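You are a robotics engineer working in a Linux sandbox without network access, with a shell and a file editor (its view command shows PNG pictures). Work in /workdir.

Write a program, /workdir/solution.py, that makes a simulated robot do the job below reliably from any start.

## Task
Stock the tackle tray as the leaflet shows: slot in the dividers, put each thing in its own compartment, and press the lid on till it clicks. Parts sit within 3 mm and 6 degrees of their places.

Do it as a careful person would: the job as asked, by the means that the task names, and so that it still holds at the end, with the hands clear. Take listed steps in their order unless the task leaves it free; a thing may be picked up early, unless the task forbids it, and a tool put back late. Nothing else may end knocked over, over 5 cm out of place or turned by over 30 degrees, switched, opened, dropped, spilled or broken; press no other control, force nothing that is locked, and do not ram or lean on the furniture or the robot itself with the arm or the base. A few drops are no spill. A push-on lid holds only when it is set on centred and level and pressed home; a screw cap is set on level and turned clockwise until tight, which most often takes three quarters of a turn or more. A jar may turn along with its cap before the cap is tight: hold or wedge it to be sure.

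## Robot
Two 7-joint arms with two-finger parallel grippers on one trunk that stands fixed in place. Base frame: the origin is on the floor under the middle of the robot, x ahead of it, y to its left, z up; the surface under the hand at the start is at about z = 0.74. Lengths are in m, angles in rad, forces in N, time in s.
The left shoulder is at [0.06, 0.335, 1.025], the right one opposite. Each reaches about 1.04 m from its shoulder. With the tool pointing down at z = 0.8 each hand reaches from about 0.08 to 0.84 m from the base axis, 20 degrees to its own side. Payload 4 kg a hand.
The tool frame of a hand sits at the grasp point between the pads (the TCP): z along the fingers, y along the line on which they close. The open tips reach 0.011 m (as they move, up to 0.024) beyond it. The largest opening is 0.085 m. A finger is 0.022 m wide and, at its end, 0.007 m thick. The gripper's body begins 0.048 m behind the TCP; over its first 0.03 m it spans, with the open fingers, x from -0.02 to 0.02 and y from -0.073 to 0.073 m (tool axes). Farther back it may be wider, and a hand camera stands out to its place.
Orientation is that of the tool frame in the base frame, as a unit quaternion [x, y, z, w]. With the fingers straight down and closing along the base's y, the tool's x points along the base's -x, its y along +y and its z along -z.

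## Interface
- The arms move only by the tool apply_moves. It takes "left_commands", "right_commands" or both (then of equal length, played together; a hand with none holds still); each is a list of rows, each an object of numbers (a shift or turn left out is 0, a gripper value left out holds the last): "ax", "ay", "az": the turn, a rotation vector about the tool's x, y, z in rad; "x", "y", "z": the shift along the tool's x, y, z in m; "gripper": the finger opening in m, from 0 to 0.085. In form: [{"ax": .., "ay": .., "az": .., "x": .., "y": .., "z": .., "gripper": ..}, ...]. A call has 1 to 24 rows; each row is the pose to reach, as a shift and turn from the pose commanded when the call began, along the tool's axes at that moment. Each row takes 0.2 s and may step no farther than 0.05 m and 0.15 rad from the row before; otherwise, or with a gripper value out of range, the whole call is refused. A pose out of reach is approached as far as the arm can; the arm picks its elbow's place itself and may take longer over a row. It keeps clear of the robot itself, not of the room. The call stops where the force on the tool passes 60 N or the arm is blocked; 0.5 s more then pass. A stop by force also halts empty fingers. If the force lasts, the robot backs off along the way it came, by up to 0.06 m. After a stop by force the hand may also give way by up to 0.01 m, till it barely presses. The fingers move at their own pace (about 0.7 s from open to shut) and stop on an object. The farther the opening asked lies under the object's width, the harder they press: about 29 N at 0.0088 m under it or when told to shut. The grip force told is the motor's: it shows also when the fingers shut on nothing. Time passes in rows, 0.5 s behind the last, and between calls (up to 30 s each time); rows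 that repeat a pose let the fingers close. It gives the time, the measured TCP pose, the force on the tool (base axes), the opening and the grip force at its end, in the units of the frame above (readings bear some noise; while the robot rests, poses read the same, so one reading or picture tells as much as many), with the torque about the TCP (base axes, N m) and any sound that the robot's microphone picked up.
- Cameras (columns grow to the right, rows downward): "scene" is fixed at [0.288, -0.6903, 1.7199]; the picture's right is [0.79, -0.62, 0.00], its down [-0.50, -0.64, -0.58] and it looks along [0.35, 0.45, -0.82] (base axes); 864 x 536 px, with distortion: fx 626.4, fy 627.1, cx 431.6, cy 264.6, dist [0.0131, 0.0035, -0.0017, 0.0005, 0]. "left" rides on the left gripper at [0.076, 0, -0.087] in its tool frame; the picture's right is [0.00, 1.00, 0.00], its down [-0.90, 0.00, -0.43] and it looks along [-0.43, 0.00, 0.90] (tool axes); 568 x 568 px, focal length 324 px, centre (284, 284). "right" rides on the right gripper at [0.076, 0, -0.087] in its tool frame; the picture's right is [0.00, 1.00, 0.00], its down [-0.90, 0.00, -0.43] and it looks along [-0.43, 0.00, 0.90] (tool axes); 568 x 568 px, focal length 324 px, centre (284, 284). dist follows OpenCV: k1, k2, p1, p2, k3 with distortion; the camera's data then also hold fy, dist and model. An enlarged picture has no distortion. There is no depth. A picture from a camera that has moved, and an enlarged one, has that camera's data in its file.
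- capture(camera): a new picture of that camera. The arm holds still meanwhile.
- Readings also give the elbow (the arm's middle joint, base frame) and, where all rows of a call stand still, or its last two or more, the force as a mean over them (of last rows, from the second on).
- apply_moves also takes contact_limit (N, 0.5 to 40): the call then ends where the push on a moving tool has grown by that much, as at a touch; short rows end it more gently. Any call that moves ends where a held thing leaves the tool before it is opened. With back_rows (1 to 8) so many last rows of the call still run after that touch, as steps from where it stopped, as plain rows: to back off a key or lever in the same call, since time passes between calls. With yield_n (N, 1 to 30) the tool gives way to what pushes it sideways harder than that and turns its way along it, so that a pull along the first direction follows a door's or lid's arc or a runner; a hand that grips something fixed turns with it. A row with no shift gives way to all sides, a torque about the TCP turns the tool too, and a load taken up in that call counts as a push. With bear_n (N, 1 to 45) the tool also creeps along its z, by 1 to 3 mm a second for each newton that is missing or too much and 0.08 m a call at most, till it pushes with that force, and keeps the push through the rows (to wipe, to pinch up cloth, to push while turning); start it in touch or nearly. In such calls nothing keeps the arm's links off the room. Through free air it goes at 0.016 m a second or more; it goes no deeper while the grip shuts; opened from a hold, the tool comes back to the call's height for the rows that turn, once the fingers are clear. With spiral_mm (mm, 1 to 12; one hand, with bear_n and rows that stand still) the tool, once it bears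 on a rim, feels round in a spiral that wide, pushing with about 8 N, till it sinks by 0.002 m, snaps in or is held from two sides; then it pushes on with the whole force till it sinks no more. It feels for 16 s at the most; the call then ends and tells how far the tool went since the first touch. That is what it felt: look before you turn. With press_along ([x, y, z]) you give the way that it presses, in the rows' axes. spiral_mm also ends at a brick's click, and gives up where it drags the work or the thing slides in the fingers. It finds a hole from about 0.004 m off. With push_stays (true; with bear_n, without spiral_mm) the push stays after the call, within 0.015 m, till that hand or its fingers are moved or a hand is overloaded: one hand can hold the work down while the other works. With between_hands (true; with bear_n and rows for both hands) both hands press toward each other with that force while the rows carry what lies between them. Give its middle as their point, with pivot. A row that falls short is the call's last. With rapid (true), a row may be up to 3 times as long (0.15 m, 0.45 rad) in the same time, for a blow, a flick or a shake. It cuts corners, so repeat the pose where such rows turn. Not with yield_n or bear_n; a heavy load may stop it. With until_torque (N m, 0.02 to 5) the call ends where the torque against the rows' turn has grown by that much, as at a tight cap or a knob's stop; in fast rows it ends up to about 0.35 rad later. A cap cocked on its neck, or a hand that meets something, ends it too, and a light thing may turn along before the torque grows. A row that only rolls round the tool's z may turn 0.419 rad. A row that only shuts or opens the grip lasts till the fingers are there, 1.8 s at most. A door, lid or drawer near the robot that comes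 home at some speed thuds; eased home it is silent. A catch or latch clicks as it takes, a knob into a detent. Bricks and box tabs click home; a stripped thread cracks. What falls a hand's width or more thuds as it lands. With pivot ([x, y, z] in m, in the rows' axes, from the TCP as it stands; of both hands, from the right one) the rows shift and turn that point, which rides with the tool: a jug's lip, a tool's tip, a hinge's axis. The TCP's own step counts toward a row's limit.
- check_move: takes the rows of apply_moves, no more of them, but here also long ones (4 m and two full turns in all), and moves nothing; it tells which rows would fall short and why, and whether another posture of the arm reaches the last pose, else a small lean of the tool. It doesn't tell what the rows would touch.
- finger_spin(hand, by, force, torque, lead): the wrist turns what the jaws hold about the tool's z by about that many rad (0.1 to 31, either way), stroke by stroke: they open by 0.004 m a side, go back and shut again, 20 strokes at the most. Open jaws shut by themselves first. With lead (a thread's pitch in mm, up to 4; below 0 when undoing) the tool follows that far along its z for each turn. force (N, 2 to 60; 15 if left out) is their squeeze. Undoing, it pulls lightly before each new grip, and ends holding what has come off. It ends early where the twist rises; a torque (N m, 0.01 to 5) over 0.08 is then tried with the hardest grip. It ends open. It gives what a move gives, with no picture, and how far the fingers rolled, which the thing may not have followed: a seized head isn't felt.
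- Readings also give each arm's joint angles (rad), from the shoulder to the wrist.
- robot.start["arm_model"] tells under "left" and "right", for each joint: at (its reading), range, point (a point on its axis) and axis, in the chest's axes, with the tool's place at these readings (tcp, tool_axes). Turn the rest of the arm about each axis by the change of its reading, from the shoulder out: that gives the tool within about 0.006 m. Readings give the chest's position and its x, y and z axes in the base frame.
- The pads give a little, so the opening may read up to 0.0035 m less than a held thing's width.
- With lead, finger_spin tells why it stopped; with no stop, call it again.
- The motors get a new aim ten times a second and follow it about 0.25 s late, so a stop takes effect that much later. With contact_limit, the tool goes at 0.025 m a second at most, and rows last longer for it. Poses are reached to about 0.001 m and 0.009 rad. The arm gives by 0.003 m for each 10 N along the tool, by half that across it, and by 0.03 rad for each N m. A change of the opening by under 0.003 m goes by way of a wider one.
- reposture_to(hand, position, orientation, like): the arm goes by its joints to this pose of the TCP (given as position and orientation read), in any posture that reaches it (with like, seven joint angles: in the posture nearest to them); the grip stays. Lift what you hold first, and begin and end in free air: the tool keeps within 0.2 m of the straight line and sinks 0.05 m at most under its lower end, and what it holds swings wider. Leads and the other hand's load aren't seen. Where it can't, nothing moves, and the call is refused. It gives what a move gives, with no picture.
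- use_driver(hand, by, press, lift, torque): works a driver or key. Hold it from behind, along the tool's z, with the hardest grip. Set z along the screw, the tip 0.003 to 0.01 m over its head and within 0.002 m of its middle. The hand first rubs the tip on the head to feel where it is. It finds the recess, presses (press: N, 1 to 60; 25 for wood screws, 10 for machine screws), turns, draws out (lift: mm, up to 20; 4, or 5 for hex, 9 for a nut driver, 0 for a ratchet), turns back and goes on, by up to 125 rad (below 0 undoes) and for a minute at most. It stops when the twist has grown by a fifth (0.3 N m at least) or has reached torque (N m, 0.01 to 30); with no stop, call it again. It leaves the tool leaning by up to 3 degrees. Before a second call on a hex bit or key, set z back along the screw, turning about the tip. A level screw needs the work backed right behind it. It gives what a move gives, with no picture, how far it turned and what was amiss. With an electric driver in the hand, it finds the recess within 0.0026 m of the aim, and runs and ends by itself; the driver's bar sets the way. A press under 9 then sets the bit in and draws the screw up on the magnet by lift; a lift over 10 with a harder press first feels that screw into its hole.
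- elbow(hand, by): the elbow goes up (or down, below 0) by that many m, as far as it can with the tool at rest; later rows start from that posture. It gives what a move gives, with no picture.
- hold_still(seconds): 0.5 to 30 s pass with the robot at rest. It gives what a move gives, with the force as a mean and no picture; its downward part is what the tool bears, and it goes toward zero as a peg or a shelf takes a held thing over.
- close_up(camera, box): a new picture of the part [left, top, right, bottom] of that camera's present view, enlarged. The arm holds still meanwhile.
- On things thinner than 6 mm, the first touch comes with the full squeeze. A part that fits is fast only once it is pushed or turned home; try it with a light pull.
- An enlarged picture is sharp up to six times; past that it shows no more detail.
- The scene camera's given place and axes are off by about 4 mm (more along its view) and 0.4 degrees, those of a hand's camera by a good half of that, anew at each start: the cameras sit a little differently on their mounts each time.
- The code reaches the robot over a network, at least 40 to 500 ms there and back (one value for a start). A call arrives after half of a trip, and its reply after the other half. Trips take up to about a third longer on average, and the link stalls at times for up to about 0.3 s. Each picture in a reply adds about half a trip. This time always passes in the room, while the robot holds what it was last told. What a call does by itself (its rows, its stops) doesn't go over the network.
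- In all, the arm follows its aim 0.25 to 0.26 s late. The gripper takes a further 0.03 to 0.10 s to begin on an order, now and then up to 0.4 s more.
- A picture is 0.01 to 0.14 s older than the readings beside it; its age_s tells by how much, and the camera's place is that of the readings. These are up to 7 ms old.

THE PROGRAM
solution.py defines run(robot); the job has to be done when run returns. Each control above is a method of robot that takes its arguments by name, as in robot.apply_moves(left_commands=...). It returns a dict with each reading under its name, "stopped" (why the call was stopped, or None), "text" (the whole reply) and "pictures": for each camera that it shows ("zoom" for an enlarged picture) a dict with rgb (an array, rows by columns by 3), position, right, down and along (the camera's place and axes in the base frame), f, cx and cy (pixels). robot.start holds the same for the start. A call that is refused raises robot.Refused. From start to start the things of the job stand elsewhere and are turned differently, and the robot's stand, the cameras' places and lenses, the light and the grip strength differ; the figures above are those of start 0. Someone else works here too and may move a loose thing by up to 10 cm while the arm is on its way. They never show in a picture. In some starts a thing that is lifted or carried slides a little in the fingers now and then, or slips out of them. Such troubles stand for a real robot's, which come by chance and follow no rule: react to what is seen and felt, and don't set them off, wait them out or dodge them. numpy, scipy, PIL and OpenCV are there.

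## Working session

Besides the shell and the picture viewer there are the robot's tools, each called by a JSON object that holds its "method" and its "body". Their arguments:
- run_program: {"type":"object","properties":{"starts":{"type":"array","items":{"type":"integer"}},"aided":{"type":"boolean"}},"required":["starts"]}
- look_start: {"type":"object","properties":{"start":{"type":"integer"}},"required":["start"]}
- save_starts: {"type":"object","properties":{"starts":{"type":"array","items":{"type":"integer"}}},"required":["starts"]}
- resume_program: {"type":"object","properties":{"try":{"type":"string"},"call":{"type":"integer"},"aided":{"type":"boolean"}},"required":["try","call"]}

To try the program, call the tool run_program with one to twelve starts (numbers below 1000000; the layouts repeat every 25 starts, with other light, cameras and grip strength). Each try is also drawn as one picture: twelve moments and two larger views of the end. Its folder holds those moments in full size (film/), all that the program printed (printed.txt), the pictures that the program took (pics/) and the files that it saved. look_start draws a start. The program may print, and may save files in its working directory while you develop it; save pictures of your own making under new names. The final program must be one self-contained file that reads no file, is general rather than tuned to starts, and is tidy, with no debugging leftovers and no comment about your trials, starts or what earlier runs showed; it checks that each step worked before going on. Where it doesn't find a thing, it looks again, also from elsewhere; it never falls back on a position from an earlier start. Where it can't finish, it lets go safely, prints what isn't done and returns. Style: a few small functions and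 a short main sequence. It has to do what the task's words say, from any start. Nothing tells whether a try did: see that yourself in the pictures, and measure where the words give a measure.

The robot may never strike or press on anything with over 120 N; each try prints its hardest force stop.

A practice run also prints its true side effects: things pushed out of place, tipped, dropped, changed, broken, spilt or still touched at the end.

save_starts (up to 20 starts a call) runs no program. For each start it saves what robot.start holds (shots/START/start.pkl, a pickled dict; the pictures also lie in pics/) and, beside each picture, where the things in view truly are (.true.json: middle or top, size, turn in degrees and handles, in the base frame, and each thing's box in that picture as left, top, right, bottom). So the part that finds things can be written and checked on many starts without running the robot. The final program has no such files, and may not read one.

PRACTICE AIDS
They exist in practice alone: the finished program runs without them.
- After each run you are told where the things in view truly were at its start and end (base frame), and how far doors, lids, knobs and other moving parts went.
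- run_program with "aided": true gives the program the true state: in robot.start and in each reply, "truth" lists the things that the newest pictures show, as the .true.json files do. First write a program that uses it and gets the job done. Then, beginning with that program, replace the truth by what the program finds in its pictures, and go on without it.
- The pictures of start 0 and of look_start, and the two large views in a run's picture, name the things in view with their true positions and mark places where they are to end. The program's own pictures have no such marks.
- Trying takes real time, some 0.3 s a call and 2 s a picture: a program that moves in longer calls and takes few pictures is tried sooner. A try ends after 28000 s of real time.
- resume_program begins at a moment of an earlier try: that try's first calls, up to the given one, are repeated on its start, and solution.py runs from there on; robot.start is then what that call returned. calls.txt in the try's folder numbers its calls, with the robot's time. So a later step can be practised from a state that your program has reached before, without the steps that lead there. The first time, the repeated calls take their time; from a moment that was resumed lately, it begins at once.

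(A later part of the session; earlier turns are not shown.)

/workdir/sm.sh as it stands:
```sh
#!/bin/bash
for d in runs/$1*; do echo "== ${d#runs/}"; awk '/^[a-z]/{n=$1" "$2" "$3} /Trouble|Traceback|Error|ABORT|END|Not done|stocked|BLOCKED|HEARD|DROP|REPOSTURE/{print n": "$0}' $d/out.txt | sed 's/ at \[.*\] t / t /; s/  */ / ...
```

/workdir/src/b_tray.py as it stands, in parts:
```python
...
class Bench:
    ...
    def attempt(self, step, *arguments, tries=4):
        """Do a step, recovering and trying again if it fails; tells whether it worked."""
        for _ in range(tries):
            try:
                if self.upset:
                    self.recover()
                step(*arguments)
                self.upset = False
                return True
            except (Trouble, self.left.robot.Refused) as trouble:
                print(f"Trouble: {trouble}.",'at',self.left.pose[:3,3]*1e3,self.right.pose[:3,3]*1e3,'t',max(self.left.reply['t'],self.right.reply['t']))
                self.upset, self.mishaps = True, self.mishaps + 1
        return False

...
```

{"method": "run_program", "body": {"starts": [175,176,179,181,183,188,189,190,192,193,196,199]}}

```text
start 175: the program ran to its end; ended at 988 s after 585 calls; force stops 0; side effects: divider on the floor; picture: runs/035_start175/film.png
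truly, at the start (base frame, m): divider middle [0.52, -0.004, 0.767], turned 0.0 degrees; divider middle [0.52, -0.04, 0.767], turned 0.0 degrees; divider middle [0.52, -0.076, 0.767], turned 0.0 degrees; divider middle [0.52, -0.112, 0.767], turned 0.0 degrees; divider middle [0.52, -0.148, 0.767], turned 0.0 degrees; divider middle [0.52, -0.184, 0.767], turned 0.0 degrees; divider middle [0.52, -0.22, 0.767], turned 0.0 degrees; divider middle [0.52, -0.256, 0.767], turned 0.0 degrees; blue minnow lure middle [0.773, 0.104, 0.758], turned 105.0 degrees; pink minnow lure middle [0.587, 0.156, 0.758], turned 27.0 degrees; red crankbait middle [0.594, 0.288, 0.749], turned -25.0 degrees; yellow crankbait middle [0.487, 0.293, 0.749], turned 1.0 degrees; green crankbait middle [0.713, 0.263, 0.759], turned -68.0 degrees; round bobber middle [0.467, 0.144, 0.766], turned 32.0 degrees; round bobber middle [0.622, 0.047, 0.766], turned -171.0 degrees; bell sinker middle [0.545, 0.069, 0.762], turned 113.0 degrees
truly, at the end (base frame, m): divider middle [0.627, -0.041, 0.771], turned 0.0 degrees; divider middle [0.627, -0.086, 0.771], turned 0.0 degrees; divider middle [0.687, -0.086, 0.771], turned 0.0 degrees; divider middle [0.627, -0.131, 0.771], turned 0.0 degrees; divider middle [0.748, -0.131, 0.771], turned 0.0 degrees; divider middle [-0.004, -0.491, 0.001], turned 145.0 degrees; divider middle [0.627, -0.176, 0.771], turned 0.0 degrees; divider middle [0.687, -0.176, 0.771], turned 0.0 degrees; blue minnow lure middle [0.773, 0.104, 0.758], turned 105.0 degrees; pink minnow lure middle [0.587, 0.156, 0.758], turned 27.0 degrees; red crankbait middle [0.594, 0.288, 0.749], turned -25.0 degrees; yellow crankbait middle [0.487, 0.293, 0.749], turned 1.0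 degrees; green crankbait middle [0.713, 0.263, 0.759], turned -68.0 degrees; round bobber middle [0.467, 0.144, 0.766], turned 32.0 degrees; round bobber middle [0.622, 0.047, 0.766], turned -171.0 degrees; bell sinker middle [0.545, 0.069, 0.762], turned 113.0 degrees

start 176: the program ran to its end; ended at 720 s after 353 calls; force stops 0; side effects: none; picture: runs/035_start176/film.png
truly, at the start (base frame, m): divider middle [0.57, -0.054, 0.767], turned 0.0 degrees; divider middle [0.57, -0.09, 0.767], turned 0.0 degrees; divider middle [0.57, -0.126, 0.767], turned 0.0 degrees; divider middle [0.57, -0.162, 0.767], turned 0.0 degrees; divider middle [0.57, -0.198, 0.767], turned 0.0 degrees; divider middle [0.57, -0.234, 0.767], turned 0.0 degrees; divider middle [0.57, -0.27, 0.767], turned 0.0 degrees; divider middle [0.57, -0.306, 0.767], turned 0.0 degrees; blue minnow lure middle [0.852, 0.137, 0.758], turned 94.0 degrees; pink minnow lure middle [0.812, 0.041, 0.758], turned 157.0 degrees; red crankbait middle [0.671, 0.148, 0.759], turned 65.0 degrees; yellow crankbait middle [0.685, 0.035, 0.759], turned 0.0 degrees; green crankbait middle [0.919, 0.092, 0.749], turned 83.0 degrees; round bobber middle [0.564, 0.199, 0.766], turned -153.0 degrees; round bobber middle [0.551, 0.249, 0.756], turned 178.0 degrees; bell sinker middle [0.535, 0.004, 0.762], turned 165.0 degrees
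truly, at the end (base frame, m): divider middle [0.675, -0.09, 0.771], turned 0.0 degrees; divider middle [0.675, -0.27, 0.771], turned 180.0 degrees; divider middle [0.675, -0.135, 0.771], turned 0.0 degrees; divider middle [0.736, -0.136, 0.771], turned 0.0 degrees; divider middle [0.675, -0.18, 0.771], turned 180.0 degrees; divider middle [0.796, -0.181, 0.771], turned 0.0 degrees; divider middle [0.675, -0.226, 0.771], turned 0.0 degrees; divider middle [0.735, -0.226, 0.771], turned 0.0 degrees; blue minnow lure middle [0.852, 0.137, 0.758], turned 94.0 degrees; pink minnow lure middle [0.812, 0.041, 0.758], turned 157.0 degrees; red crankbait middle [0.671, 0.148, 0.759], turned 65.0 degrees; yellow crankbait middle [0.685, 0.035, 0.759], turned 0.0 degrees; green crankbait middle [0.919, 0.092, 0.749], turned 83.0 degrees; round bobber middle [0.564, 0.199, 0.766], turned -153.0 degrees; round bobber middle [0.551, 0.249, 0.756], turned 178.0 degrees; bell sinker middle [0.535, 0.004, 0.762], turned 165.0 degrees

start 179: the program ran to its end; ended at 990 s after 587 calls; force stops 0; side effects: divider on the floor; picture: runs/035_start179/film.png
truly, at the start (base frame, m): divider middle [0.57, -0.104, 0.767], turned 0.0 degrees; divider middle [0.57, -0.14, 0.767], turned 0.0 degrees; divider middle [0.57, -0.176, 0.767], turned 0.0 degrees; divider middle [0.57, -0.212, 0.767], turned 0.0 degrees; divider middle [0.57, -0.248, 0.767], turned 0.0 degrees; divider middle [0.57, -0.284, 0.767], turned 0.0 degrees; divider middle [0.57, -0.32, 0.767], turned 0.0 degrees; divider middle [0.57, -0.356, 0.767], turned 0.0 degrees; blue minnow lure middle [0.893, 0.122, 0.747], turned 92.0 degrees; pink minnow lure middle [0.774, -0.003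, 0.758], turned 93.0 degrees; red crankbait middle [0.772, 0.136, 0.759], turned 64.0 degrees; yellow crankbait middle [0.673, 0.069, 0.759], turned 103.0 degrees; green crankbait middle [0.676, 0.15, 0.759], turned 58.0 degrees; round bobber middle [0.849, 0.002, 0.766], turned 95.0 degrees; round bobber middle [0.517, 0.054, 0.766], turned -112.0 degrees; bell sinker middle [0.741, 0.196, 0.752], turned 8.0 degrees
truly, at the end (base frame, m): divider middle [0.677, -0.135, 0.771], turned -1.0 degrees; divider middle [0.676, -0.18, 0.771], turned 0.0 degrees; divider middle [0.737, -0.18, 0.771], turned -1.0 degrees; divider middle [0.676, -0.225, 0.771], turned 0.0 degrees; divider middle [0.797, -0.227, 0.771], turned -1.0 degrees; divider middle [0.675, -0.27, 0.771], turned -1.0 degrees; divider middle [0.735, -0.27, 0.771], turned 0.0 degrees; blue minnow lure middle [0.893, 0.122, 0.747], turned 92.0 degrees; pink minnow lure middle [0.774, -0.003, 0.758], turned 93.0 degrees; red crankbait middle [0.772, 0.136, 0.759], turned 64.0 degrees; yellow crankbait middle [0.673, 0.069, 0.759], turned 103.0 degrees; green crankbait middle [0.676, 0.15, 0.759], turned 58.0 degrees; round bobber middle [0.849, 0.002, 0.766], turned 95.0 degrees; round bobber middle [0.517, 0.054, 0.766], turned -112.0 degrees; bell sinker middle [0.741, 0.196, 0.752], turned 8.0 degrees; bell sinker middle [0.61, 0.181, 0.752], turned -76.0 degrees

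start 181: the program ran to its end; ended at 1108 s after 565 calls; force stops 0; side effects: divider is still touched; picture: runs/035_start181/film.png
truly, at the start (base frame, m): divider middle [0.47, -0.154, 0.767], turned 0.0 degrees; divider middle [0.47, -0.19, 0.767], turned 0.0 degrees; divider middle [0.47, -0.226, 0.767], turned 0.0 degrees; divider middle [0.47, -0.262, 0.767], turned 0.0 degrees; divider middle [0.47, -0.298, 0.767], turned 0.0 degrees; divider middle [0.47, -0.334, 0.767], turned 0.0 degrees; divider middle [0.47, -0.37, 0.767], turned 0.0 degrees; divider middle [0.47, -0.406, 0.767], turned 0.0 degrees; blue minnow lure middle [0.506, -0.008, 0.758], turned 17.0 degrees; pink minnow lure middle [0.747, -0.031, 0.758], turned -13.0 degrees; red crankbait middle [0.668, -0.111, 0.759], turned 0.0 degrees; yellow crankbait middle [0.681, 0.118, 0.759], turned 101.0 degrees; green crankbait middle [0.621, 0.103, 0.759], turned -119.0 degrees; round bobber middle [0.397, 0.152, 0.756], turned -65.0 degrees; round bobber middle [0.473, 0.159, 0.756], turned 1.0 degrees; bell sinker middle [0.467, 0.043, 0.762], turned 163.0 degrees
truly, at the end (base frame, m): divider middle [0.579, -0.193, 0.771], turned 1.0 degrees; divider middle [0.58, -0.238, 0.771], turned 1.0 degrees; divider middle [0.581, -0.349, 0.763], turned -173.0 degrees; divider middle [0.64, -0.237, 0.771], turned 1.0 degrees; divider middle [0.581, -0.283, 0.771], turned 1.0 degrees; divider middle [0.702, -0.281, 0.771], turned 1.0 degrees; divider middle [0.581, -0.327, 0.771], turned 1.0 degrees; divider middle [0.642, -0.327, 0.771], turned 1.0 degrees; blue minnow lure middle [0.506, -0.008, 0.758], turned 17.0 degrees; pink minnow lure middle [0.747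, -0.031, 0.758], turned -13.0 degrees; red crankbait middle [0.668, -0.111, 0.759], turned 0.0 degrees; green crankbait middle [0.621, 0.103, 0.759], turned -119.0 degrees; round bobber middle [0.397, 0.152, 0.756], turned -65.0 degrees; round bobber middle [0.473, 0.159, 0.756], turned 1.0 degrees; bell sinker middle [0.467, 0.043, 0.762], turned 163.0 degrees; bell sinker middle [0.414, -0.107, 0.762], turned 103.0 degrees

start 183: the program ran to its end; ended at 1155 s after 608 calls; force stops 0; side effects: none; picture: runs/035_start183/film.png
truly, at the start (base frame, m): divider middle [0.52, -0.004, 0.767], turned 0.0 degrees; divider middle [0.52, -0.04, 0.767], turned 0.0 degrees; divider middle [0.52, -0.076, 0.767], turned 0.0 degrees; divider middle [0.52, -0.112, 0.767], turned 0.0 degrees; divider middle [0.52, -0.148, 0.767], turned 0.0 degrees; divider middle [0.52, -0.184, 0.767], turned 0.0 degrees; divider middle [0.52, -0.22, 0.767], turned 0.0 degrees; divider middle [0.52, -0.256, 0.767], turned 0.0 degrees; blue minnow lure middle [0.744, 0.098, 0.758], turned 17.0 degrees; pink minnow lure middle [0.548, 0.312, 0.748], turned 27.0 degrees; red crankbait middle [0.549, 0.09, 0.759], turned 13.0 degrees; yellow crankbait middle [0.571, 0.211, 0.759], turned -28.0 degrees; green crankbait middle [0.638, 0.274, 0.758], turned -90.0 degrees; round bobber middle [0.647, 0.131, 0.766], turned 124.0 degrees; round bobber middle [0.536, 0.146, 0.766], turned 150.0 degrees; bell sinker middle [0.707, 0.253, 0.762], turned -102.0 degrees
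truly, at the end (base frame, m): divider middle [0.626, -0.04, 0.771], turned 0.0 degrees; divider middle [0.626, -0.085, 0.771], turned 0.0 degrees; divider middle [0.635, -0.079, 0.782], turned -45.0 degrees; divider middle [0.687, -0.085, 0.771], turned 0.0 degrees; divider middle [0.626, -0.13, 0.771], turned 0.0 degrees; divider middle [0.747, -0.13, 0.771], turned 0.0 degrees; divider middle [0.687, -0.175, 0.771], turned -180.0 degrees; divider middle [0.626, -0.175, 0.771], turned 0.0 degrees; blue minnow lure middle [0.744, 0.098, 0.758], turned 17.0 degrees; pink minnow lure middle [0.548, 0.312, 0.748], turned 27.0 degrees; red crankbait middle [0.549, 0.09, 0.759], turned 13.0 degrees; yellow crankbait middle [0.571, 0.211, 0.759], turned -28.0 degrees; green crankbait middle [0.638, 0.275, 0.758], turned -89.0 degrees; round bobber middle [0.647, 0.131, 0.766], turned 124.0 degrees; round bobber middle [0.536, 0.146, 0.766], turned 150.0 degrees; bell sinker middle [0.707, 0.253, 0.762], turned -102.0 degrees

start 188: the program ran to its end; ended at 740 s after 375 calls; force stops 0; side effects: none; picture: runs/035_start188/film.png
truly, at the start (base frame, m): divider middle [0.47, -0.004, 0.767], turned 0.0 degrees; divider middle [0.47, -0.04, 0.767], turned 0.0 degrees; divider middle [0.47, -0.076, 0.767], turned 0.0 degrees; divider middle [0.47, -0.112, 0.767], turned 0.0 degrees; divider middle [0.47, -0.148, 0.767], turned 0.0 degrees; divider middle [0.47, -0.184, 0.767], turned 0.0 degrees; divider middle [0.47, -0.22, 0.767], turned 0.0 degrees; divider middle [0.47, -0.256, 0.767], turned 0.0 degrees; blue minnow lure middle [0.733, 0.129, 0.758], turned 89.0 degrees; pink minnow lure middle [0.729, 0.265, 0.758], turned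 -4.0 degrees; red crankbait middle [0.527, 0.158, 0.759], turned -135.0 degrees; yellow crankbait middle [0.8, 0.163, 0.749], turned 109.0 degrees; green crankbait middle [0.664, 0.132, 0.759], turned 147.0 degrees; round bobber middle [0.481, 0.293, 0.756], turned 72.0 degrees; round bobber middle [0.395, 0.183, 0.756], turned -54.0 degrees; bell sinker middle [0.597, 0.036, 0.762], turned -112.0 degrees
truly, at the end (base frame, m): divider middle [0.582, -0.094, 0.771], turned -10.0 degrees; divider middle [0.575, -0.138, 0.771], turned -10.0 degrees; divider middle [0.634, -0.149, 0.771], turned -10.0 degrees; divider middle [0.567, -0.183, 0.771], turned -10.0 degrees; divider middle [0.69, -0.183, 0.755], turned 170.0 degrees; divider middle [0.47, -0.184, 0.767], turned 0.0 degrees; divider middle [0.47, -0.22, 0.767], turned 0.0 degrees; divider middle [0.47, -0.256, 0.767], turned 0.0 degrees; blue minnow lure middle [0.733, 0.129, 0.758], turned 89.0 degrees; pink minnow lure middle [0.729, 0.265, 0.758], turned -4.0 degrees; red crankbait middle [0.527, 0.158, 0.759], turned -135.0 degrees; yellow crankbait middle [0.8, 0.163, 0.749], turned 109.0 degrees; green crankbait middle [0.664, 0.132, 0.759], turned 147.0 degrees; round bobber middle [0.395, 0.183, 0.756], turned -54.0 degrees; bell sinker middle [0.597, 0.036, 0.762], turned -112.0 degrees; swivel pot middle [0.425, 0.062, 0.761], turned -2.0 degrees

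start 189: the program ran to its end; ended at 431 s after 302 calls; force stops 0; side effects: none; picture: runs/035_start189/film.png
truly, at the start (base frame, m): divider middle [0.52, -0.104, 0.767], turned 0.0 degrees; divider middle [0.52, -0.14, 0.767], turned 0.0 degrees; divider middle [0.52, -0.176, 0.767], turned 0.0 degrees; divider middle [0.52, -0.212, 0.767], turned 0.0 degrees; divider middle [0.52, -0.248, 0.767], turned 0.0 degrees; divider middle [0.52, -0.284, 0.767], turned 0.0 degrees; divider middle [0.52, -0.32, 0.767], turned 0.0 degrees; divider middle [0.52, -0.356, 0.767], turned 0.0 degrees; blue minnow lure middle [0.598, 0.207, 0.751], turned 71.0 degrees; pink minnow lure middle [0.796, 0.129, 0.758], turned -178.0 degrees; red crankbait middle [0.495, 0.216, 0.749], turned 77.0 degrees; yellow crankbait middle [0.645, -0.039, 0.759], turned 101.0 degrees; green crankbait middle [0.446, -0.039, 0.749], turned 71.0 degrees; round bobber middle [0.679, 0.158, 0.766], turned -139.0 degrees; round bobber middle [0.668, 0.041, 0.766], turned 3.0 degrees; bell sinker middle [0.73, 0.063, 0.762], turned -147.0 degrees
truly, at the end (base frame, m): divider middle [0.623, -0.136, 0.771], turned -1.0 degrees; divider middle [0.623, -0.181, 0.771], turned -1.0 degrees; divider middle [0.683, -0.181, 0.771], turned -1.0 degrees; divider middle [0.623, -0.226, 0.771], turned 0.0 degrees; divider middle [0.744, -0.226, 0.771], turned 0.0 degrees; divider middle [0.622, -0.27, 0.771], turned 0.0 degrees; divider middle [0.683, -0.271, 0.771], turned 0.0 degrees; divider middle [0.622, -0.315, 0.771], turned 0.0 degrees; blue minnow lure middle [0.598, 0.208, 0.751], turned 71.0 degrees; pink minnow lure middle [0.796, 0.129, 0.758], turned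 -178.0 degrees; red crankbait middle [0.495, 0.216, 0.749], turned 77.0 degrees; yellow crankbait middle [0.645, -0.039, 0.759], turned 101.0 degrees; green crankbait middle [0.446, -0.039, 0.749], turned 71.0 degrees; round bobber middle [0.679, 0.158, 0.766], turned -139.0 degrees; round bobber middle [0.668, 0.041, 0.766], turned 3.0 degrees; bell sinker middle [0.73, 0.063, 0.762], turned -147.0 degrees

start 190: the program ran to its end; ended at 741 s after 396 calls; force stops 0; side effects: none; picture: runs/035_start190/film.png
truly, at the start (base frame, m): divider middle [0.47, -0.154, 0.767], turned 0.0 degrees; divider middle [0.47, -0.19, 0.767], turned 0.0 degrees; divider middle [0.47, -0.226, 0.767], turned 0.0 degrees; divider middle [0.47, -0.262, 0.767], turned 0.0 degrees; divider middle [0.47, -0.298, 0.767], turned 0.0 degrees; divider middle [0.47, -0.334, 0.767], turned 0.0 degrees; divider middle [0.47, -0.37, 0.767], turned 0.0 degrees; divider middle [0.47, -0.406, 0.767], turned 0.0 degrees; blue minnow lure middle [0.727, 0.105, 0.758], turned 92.0 degrees; pink minnow lure middle [0.662, 0.053, 0.758], turned -111.0 degrees; red crankbait middle [0.508, -0.055, 0.759], turned 54.0 degrees; yellow crankbait middle [0.55, 0.144, 0.749], turned 173.0 degrees; green crankbait middle [0.777, 0.072, 0.75], turned -77.0 degrees; round bobber middle [0.552, 0.046, 0.766], turned 158.0 degrees; round bobber middle [0.395, -0.223, 0.756], turned -37.0 degrees; bell sinker middle [0.725, -0.023, 0.762], turned 88.0 degrees
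truly, at the end (base frame, m): divider middle [0.572, -0.196, 0.771], turned 1.0 degrees; divider middle [0.573, -0.241, 0.771], turned 1.0 degrees; divider middle [0.634, -0.24, 0.771], turned 1.0 degrees; divider middle [0.574, -0.286, 0.771], turned 2.0 degrees; divider middle [0.696, -0.283, 0.771], turned 1.0 degrees; divider middle [0.575, -0.331, 0.771], turned 1.0 degrees; divider middle [0.578, -0.376, 0.771], turned 2.0 degrees; divider middle [0.636, -0.33, 0.771], turned 1.0 degrees; blue minnow lure middle [0.719, 0.102, 0.758], turned 91.0 degrees; pink minnow lure middle [0.653, 0.05, 0.758], turned -111.0 degrees; red crankbait middle [0.499, -0.058, 0.759], turned 54.0 degrees; yellow crankbait middle [0.55, 0.144, 0.749], turned 173.0 degrees; green crankbait middle [0.774, 0.072, 0.749], turned -82.0 degrees; round bobber middle [0.543, 0.043, 0.766], turned 158.0 degrees; round bobber middle [0.386, -0.224, 0.756], turned -43.0 degrees; bell sinker middle [0.716, -0.026, 0.762], turned 88.0 degrees

start 192: the program ran to its end; ended at 1072 s after 604 calls; force stops 0; side effects: divider on the floor; picture: runs/035_start192/film.png
truly, at the start (base frame, m): divider middle [0.47, -0.104, 0.767], turned 0.0 degrees; divider middle [0.47, -0.14, 0.767], turned 0.0 degrees; divider middle [0.47, -0.176, 0.767], turned 0.0 degrees; divider middle [0.47, -0.212, 0.767], turned 0.0 degrees; divider middle [0.47, -0.248, 0.767], turned 0.0 degrees; divider middle [0.47, -0.284, 0.767], turned 0.0 degrees; divider middle [0.47, -0.32, 0.767], turned 0.0 degrees; divider middle [0.47, -0.356, 0.767], turned 0.0 degrees; blue minnow lure middle [0.773, 0.052, 0.755], turned 147.0 degrees; pink minnow lure middle [0.665, 0.067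, 0.758], turned 105.0 degrees; red crankbait middle [0.597, 0.191, 0.749], turned -172.0 degrees; yellow crankbait middle [0.499, -0.037, 0.759], turned -111.0 degrees; green crankbait middle [0.541, 0.057, 0.759], turned -78.0 degrees; round bobber middle [0.447, 0.192, 0.756], turned 107.0 degrees; round bobber middle [0.739, -0.06, 0.766], turned -75.0 degrees; bell sinker middle [0.658, -0.05, 0.762], turned -130.0 degrees
truly, at the end (base frame, m): divider middle [0.581, -0.135, 0.771], turned -2.0 degrees; divider middle [0.309, -0.29, 0.001], turned 71.0 degrees; divider middle [0.58, -0.18, 0.771], turned -1.0 degrees; divider middle [0.638, -0.271, 0.771], turned -1.0 degrees; divider middle [0.641, -0.181, 0.771], turned -1.0 degrees; divider middle [0.579, -0.225, 0.771], turned -1.0 degrees; divider middle [0.7, -0.228, 0.771], turned -1.0 degrees; divider middle [0.578, -0.27, 0.771], turned -1.0 degrees; blue minnow lure middle [0.773, 0.052, 0.755], turned 147.0 degrees; pink minnow lure middle [0.665, 0.067, 0.758], turned 105.0 degrees; red crankbait middle [0.597, 0.191, 0.749], turned -172.0 degrees; yellow crankbait middle [0.499, -0.037, 0.759], turned -111.0 degrees; green crankbait middle [0.541, 0.057, 0.759], turned -78.0 degrees; round bobber middle [0.447, 0.192, 0.756], turned 107.0 degrees; round bobber middle [0.739, -0.06, 0.766], turned -75.0 degrees; bell sinker middle [0.658, -0.05, 0.762], turned -130.0 degrees

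start 193: the program ran to its end; ended at 1152 s after 588 calls; force stops 0; side effects: divider on the floor; picture: runs/035_start193/film.png
truly, at the start (base frame, m): divider middle [0.52, -0.104, 0.767], turned 0.0 degrees; divider middle [0.52, -0.14, 0.767], turned 0.0 degrees; divider middle [0.52, -0.176, 0.767], turned 0.0 degrees; divider middle [0.52, -0.212, 0.767], turned 0.0 degrees; divider middle [0.52, -0.248, 0.767], turned 0.0 degrees; divider middle [0.52, -0.284, 0.767], turned 0.0 degrees; divider middle [0.52, -0.32, 0.767], turned 0.0 degrees; divider middle [0.52, -0.356, 0.767], turned 0.0 degrees; blue minnow lure middle [0.77, 0.048, 0.758], turned -90.0 degrees; pink minnow lure middle [0.533, 0.136, 0.758], turned -73.0 degrees; red crankbait middle [0.497, -0.062, 0.759], turned 29.0 degrees; yellow crankbait middle [0.652, 0.101, 0.759], turned 80.0 degrees; green crankbait middle [0.683, 0.185, 0.754], turned 77.0 degrees; round bobber middle [0.502, 0.025, 0.766], turned 21.0 degrees; round bobber middle [0.601, 0.19, 0.756], turned 137.0 degrees; bell sinker middle [0.839, 0.059, 0.752], turned -164.0 degrees
truly, at the end (base frame, m): divider middle [0.625, -0.137, 0.771], turned 0.0 degrees; divider middle [0.625, -0.182, 0.771], turned 0.0 degrees; divider middle [0.686, -0.183, 0.771], turned 0.0 degrees; divider middle [-0.422, -0.407, 0.001], turned 44.0 degrees; divider middle [0.624, -0.228, 0.771], turned 0.0 degrees; divider middle [0.746, -0.228, 0.771], turned 0.0 degrees; divider middle [0.624, -0.272, 0.771], turned 0.0 degrees; divider middle [0.685, -0.273, 0.771], turned 0.0 degrees; blue minnow lure middle [0.77, 0.048, 0.758], turned -90.0 degrees; pink minnow lure middle [0.533, 0.136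, 0.758], turned -73.0 degrees; red crankbait middle [0.497, -0.062, 0.759], turned 29.0 degrees; yellow crankbait middle [0.652, 0.101, 0.759], turned 80.0 degrees; green crankbait middle [0.683, 0.185, 0.754], turned 77.0 degrees; round bobber middle [0.502, 0.025, 0.766], turned 21.0 degrees; round bobber middle [0.601, 0.19, 0.756], turned 137.0 degrees; bell sinker middle [0.839, 0.059, 0.752], turned -164.0 degrees

start 196: the program ran to its end; ended at 1151 s after 496 calls; force stops 0; side effects: none; picture: runs/035_start196/film.png
truly, at the start (base frame, m): divider middle [0.47, -0.004, 0.767], turned 0.0 degrees; divider middle [0.47, -0.04, 0.767], turned 0.0 degrees; divider middle [0.47, -0.076, 0.767], turned 0.0 degrees; divider middle [0.47, -0.112, 0.767], turned 0.0 degrees; divider middle [0.47, -0.148, 0.767], turned 0.0 degrees; divider middle [0.47, -0.184, 0.767], turned 0.0 degrees; divider middle [0.47, -0.22, 0.767], turned 0.0 degrees; divider middle [0.47, -0.256, 0.767], turned 0.0 degrees; blue minnow lure middle [0.763, 0.207, 0.757], turned 167.0 degrees; pink minnow lure middle [0.555, 0.089, 0.758], turned 80.0 degrees; red crankbait middle [0.508, 0.253, 0.759], turned 61.0 degrees; yellow crankbait middle [0.631, 0.047, 0.759], turned -165.0 degrees; green crankbait middle [0.672, 0.118, 0.759], turned -49.0 degrees; round bobber middle [0.629, 0.193, 0.766], turned -141.0 degrees; round bobber middle [0.477, 0.048, 0.766], turned 59.0 degrees; bell sinker middle [0.721, 0.256, 0.762], turned -107.0 degrees
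truly, at the end (base frame, m): divider middle [0.577, -0.061, 0.771], turned 3.0 degrees; divider middle [0.58, -0.106, 0.771], turned 3.0 degrees; divider middle [0.64, -0.102, 0.771], turned 3.0 degrees; divider middle [0.583, -0.173, 0.755], turned 63.0 degrees; divider middle [0.47, -0.148, 0.767], turned 0.0 degrees; divider middle [0.47, -0.184, 0.767], turned 0.0 degrees; divider middle [0.47, -0.22, 0.767], turned 0.0 degrees; divider middle [0.47, -0.256, 0.767], turned 0.0 degrees; blue minnow lure middle [0.765, 0.206, 0.757], turned 166.0 degrees; pink minnow lure middle [0.555, 0.089, 0.758], turned 80.0 degrees; red crankbait middle [0.508, 0.252, 0.759], turned 61.0 degrees; yellow crankbait middle [0.631, 0.047, 0.759], turned -165.0 degrees; green crankbait middle [0.672, 0.118, 0.759], turned -48.0 degrees; round bobber middle [0.629, 0.193, 0.766], turned -141.0 degrees; round bobber middle [0.477, 0.048, 0.766], turned 59.0 degrees; bell sinker middle [0.721, 0.256, 0.762], turned -107.0 degrees

start 199: the program ran to its end; ended at 718 s after 390 calls; force stops 0; side effects: none; picture: runs/035_start199/film.png
truly, at the start (base frame, m): divider middle [0.47, -0.104, 0.767], turned 0.0 degrees; divider middle [0.47, -0.14, 0.767], turned 0.0 degrees; divider middle [0.47, -0.176, 0.767], turned 0.0 degrees; divider middle [0.47, -0.212, 0.767], turned 0.0 degrees; divider middle [0.47, -0.248, 0.767], turned 0.0 degrees; divider middle [0.47, -0.284, 0.767], turned 0.0 degrees; divider middle [0.47, -0.32, 0.767], turned 0.0 degrees; divider middle [0.47, -0.356, 0.767], turned 0.0 degrees; blue minnow lure middle [0.72, 0.048, 0.758], turned -90.0 degrees; pink minnow lure middle [0.665, 0.048, 0.758], turned -90.0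 degrees; red crankbait middle [0.79, 0.099, 0.749], turned 118.0 degrees; yellow crankbait middle [0.6, 0.023, 0.759], turned -17.0 degrees; green crankbait middle [0.681, 0.193, 0.749], turned 151.0 degrees; round bobber middle [0.558, 0.186, 0.756], turned -112.0 degrees; round bobber middle [0.439, 0.153, 0.766], turned 108.0 degrees; bell sinker middle [0.621, 0.091, 0.762], turned -35.0 degrees
truly, at the end (base frame, m): divider middle [0.573, -0.316, 0.771], turned 0.0 degrees; divider middle [0.634, -0.272, 0.771], turned 0.0 degrees; divider middle [0.575, -0.137, 0.771], turned 0.0 degrees; divider middle [0.574, -0.182, 0.771], turned 0.0 degrees; divider middle [0.635, -0.182, 0.771], turned 0.0 degrees; divider middle [0.573, -0.226, 0.771], turned 0.0 degrees; divider middle [0.695, -0.227, 0.771], turned 0.0 degrees; divider middle [0.573, -0.271, 0.771], turned 0.0 degrees; blue minnow lure middle [0.72, 0.048, 0.758], turned -90.0 degrees; pink minnow lure middle [0.665, 0.048, 0.758], turned -90.0 degrees; red crankbait middle [0.79, 0.099, 0.749], turned 118.0 degrees; yellow crankbait middle [0.6, 0.023, 0.759], turned -17.0 degrees; green crankbait middle [0.681, 0.193, 0.749], turned 151.0 degrees; bell sinker middle [0.621, 0.091, 0.762], turned -35.0 degrees; bell sinker middle [0.503, -0.077, 0.762], turned -77.0 degrees; split shot pot middle [0.663, -0.057, 0.761], turned -122.0 degrees
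```

```bash
cd /workdir; ./sm.sh 035 | grep -v "let fall\|REPOS\|END" | sed 's/divider \([0-9]\) :/d\1:/; s/Trouble: //' | cut -c1-110
```

```text
== 035_start175
d5: DROP 3 7 [ 591.63 -178.52 860. ]
d7: DROP 18 24 [ 586.18 -158.55 860. ]
d7: HEARD ['heard: thud'] 431.1
d7: what was held slipped out. t 431.1
d7: HEARD ['heard: thud'] 432.0
d7: no divider was found. t 517.2
d7: no divider was found. t 612.2
d7: no divider was found. t 706.2
d7: no divider was found. t 800.1
d7: no divider was found. t 893.7
d7: no divider was found. t 988.1
d7: Not done
== 035_start176
d1: DROP 1 7 [568.8 -89.3 860. ]
d3: DROP 4 7 [ 677.23 -180.59 860. ]
d3: the fingers took no proper hold. t 370.9
all stocked : all stocked
== 035_start179
d6: DROP 4 9 [ 670.67 -290.57 860. ]
d7: DROP 8 21 [ 625.05 -307.13 860. ]
d7: HEARD ['heard: thud'] 419.5
d7: no divider was found. t 487.9
d7: no divider was found. t 595.8
d7: no divider was found. t 669.2
d7: no divider was found. t 742.8
d7: no divider was found. t 817.8
d7: no divider was found. t 910.2
d7: no divider was found. t 989.5
d7: Not done
== 035_start181
d2: DROP 4 9 [ 571.79 -231.55 860. ]
d7: DROP 13 24 [ 607.54 -173.96 860. ]
d7: HEARD ['heard: thud'] 468.8
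d7: what was held slipped out. t 468.8
d7: BLOCKED [-1.67 -0.95 33.46] []
d7: what was held slipped out. t 576.3
d7: the fallen divider could not be taken. t 718.8
d7: the fallen divider could not be taken. t 865.1
d7: the fallen divider could not be taken. t 1026.7
d7: ABORT
== 035_start183
d2: DROP 4 9 [620.3 -80.88 860. ]
d5: DROP 2 7 [ 554.55 -204.65 860. ]
d7: no divider was found. t 558.6
d7: no divider was found. t 645.0
d7: no divider was found. t 756.6
d7: no divider was found. t 870.4
d7: no divider was found. t 983.1
d7: no divider was found. t 1071.4
d7: ABORT
== 035_start188
d4: DROP 6 10 [ 658.98 -131.12 860. ]
d4: the fingers took no proper hold. t 356.2
d4: BLOCKED [-0.3 1.23 34.02] []
d4: the divider does not stand in its slot. t 491.1
d4: the fingers took no proper hold. t 538.8
d4: what was held slipped out. t 588.0
d4: the fingers took no proper hold. t 636.5
d4: the fingers took no proper hold. t 689.6
d4: the fingers took no proper hold. t 740.4
d4: Not done
== 035_start189
d1: what was held slipped out. t 96.9
d2: DROP 2 9 [ 552.66 -176.57 860. ]
d3: DROP 1 7 [ 517.5 -211.6 860. ]
d6: what was held slipped out. t 345.1
all stocked : all stocked
== 035_start190
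d1: what was held slipped out. t 103.1
d2: DROP 1 9 [ 467.6 -225.5 860. ]
d6: DROP 4 9 [ 568.41 -343.14 860. ]
d7: the fingers took no proper hold. t 544.7
all stocked : all stocked
== 035_start192
d1: DROP 4 7 [ 577.57 -183.66 860. ]
d1: what was held slipped out. t 137.4
d7: the fingers took no proper hold. t 456.9
d7: the fingers took no proper hold. t 523.1
d7: the fingers took no proper hold. t 615.7
d7: the fingers took no proper hold. t 689.0
d7: DROP 4 24 [573.32 -54.4 860. ]
d7: HEARD ['heard: thud, thud, thud'] 812.4
d7: no divider was found. t 888.4
d7: no divider was found. t 979.6
d7: no divider was found. t 1071.5
d7: Not done
== 035_start193
d3: DROP 3 7 [ 591.22 -222.32 860. ]
d7: DROP 11 16 [ 609.34 -316.79 860. ]
d7: HEARD ['heard: thud, thud, thud, thud'] 392.7
d7: no divider was found. t 528.0
d7: no divider was found. t 698.2
d7: no divider was found. t 849.2
d7: no divider was found. t 1029.4
d7: ABORT
== 035_start196
d3: DROP 4 7 [ 577.2 -130.03 860. ]
d3: the fallen divider could not be taken. t 387.8
d3: the fallen divider could not be taken. t 542.1
d3: the fallen divider could not be taken. t 696.1
d3: the fallen divider could not be taken. t 853.4
d3: the fallen divider could not be taken. t 1002.3
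d3: ABORT
== 035_start199
d0: DROP 2 7 [ 506.41 -115.24 860. ]
d0: what was held slipped out. t 113.9
d4: DROP 2 11 [ 503.38 -306.08 860. ]
d6: the divider does not stand in its slot. t 503.2
d7: the divider does not stand in its slot. t 643.9
all stocked : all stocked
```

```bash
cd /workdir && ls && wc -l src/*.py && cat mk.sh && ls bak | tail -3
```

```text
__pycache__
bak
cal22.npy
dr.py
dv.sh
e1.py
e2.py
ed.py
fit0.py
fl.sh
geo0.py
hist.py
lg.sh
lib0.py
mk.sh
mont.py
off.py
pics
runs
shots
sm.sh
solution.py
src
start0
t1.py
t10.py
t11.py
t12.py
t13.py
t14.py
t15.py
t16.py
t17.py
t18.pkl
t18.py
t19.py
t2.py
t20.pkl
t20.py
t21.py
t22.py
t23.py
t24.py
t25.py
t26.py
t3.py
t4.py
t5.py
t6.py
t7.py
t8.py
t9.py
th.sh
undef.py
view
vw.py
   531 src/a_base.py
   161 src/b_tray.py
   255 src/c_div.py
   221 src/d_shape.py
    37 src/dbg.py
   196 src/e_find.py
   348 src/f_move.py
   108 src/g_lid.py
    22 src/h_main.py
    26 src/x_collect.py
    14 src/x_div.py
    26 src/x_drop.py
    22 src/x_fing.py
     7 src/x_full.py
    18 src/x_mix.py
     7 src/x_plain.py
    32 src/x_prof.py
    28 src/x_res.py
  2059 total
#!/bin/bash
cd /workdir; cat src/[a-h]_*.py src/dbg.py src/x_$1.py > solution.py; mkdir -p /tmp/smoke; cd /tmp/smoke; python - <<'E'
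import runpy,pickle
class R:
    start=pickle.load(open('/workdir/shots/104/start.pkl','rb'))
    class Refused(Exception): pass
    def __getattr__(s,k): raise SystemExit('smoke ok')
runpy.run_path('/workdir/solution.py')['run'](R());print(open('out.txt').read())
E
030
034
035
```

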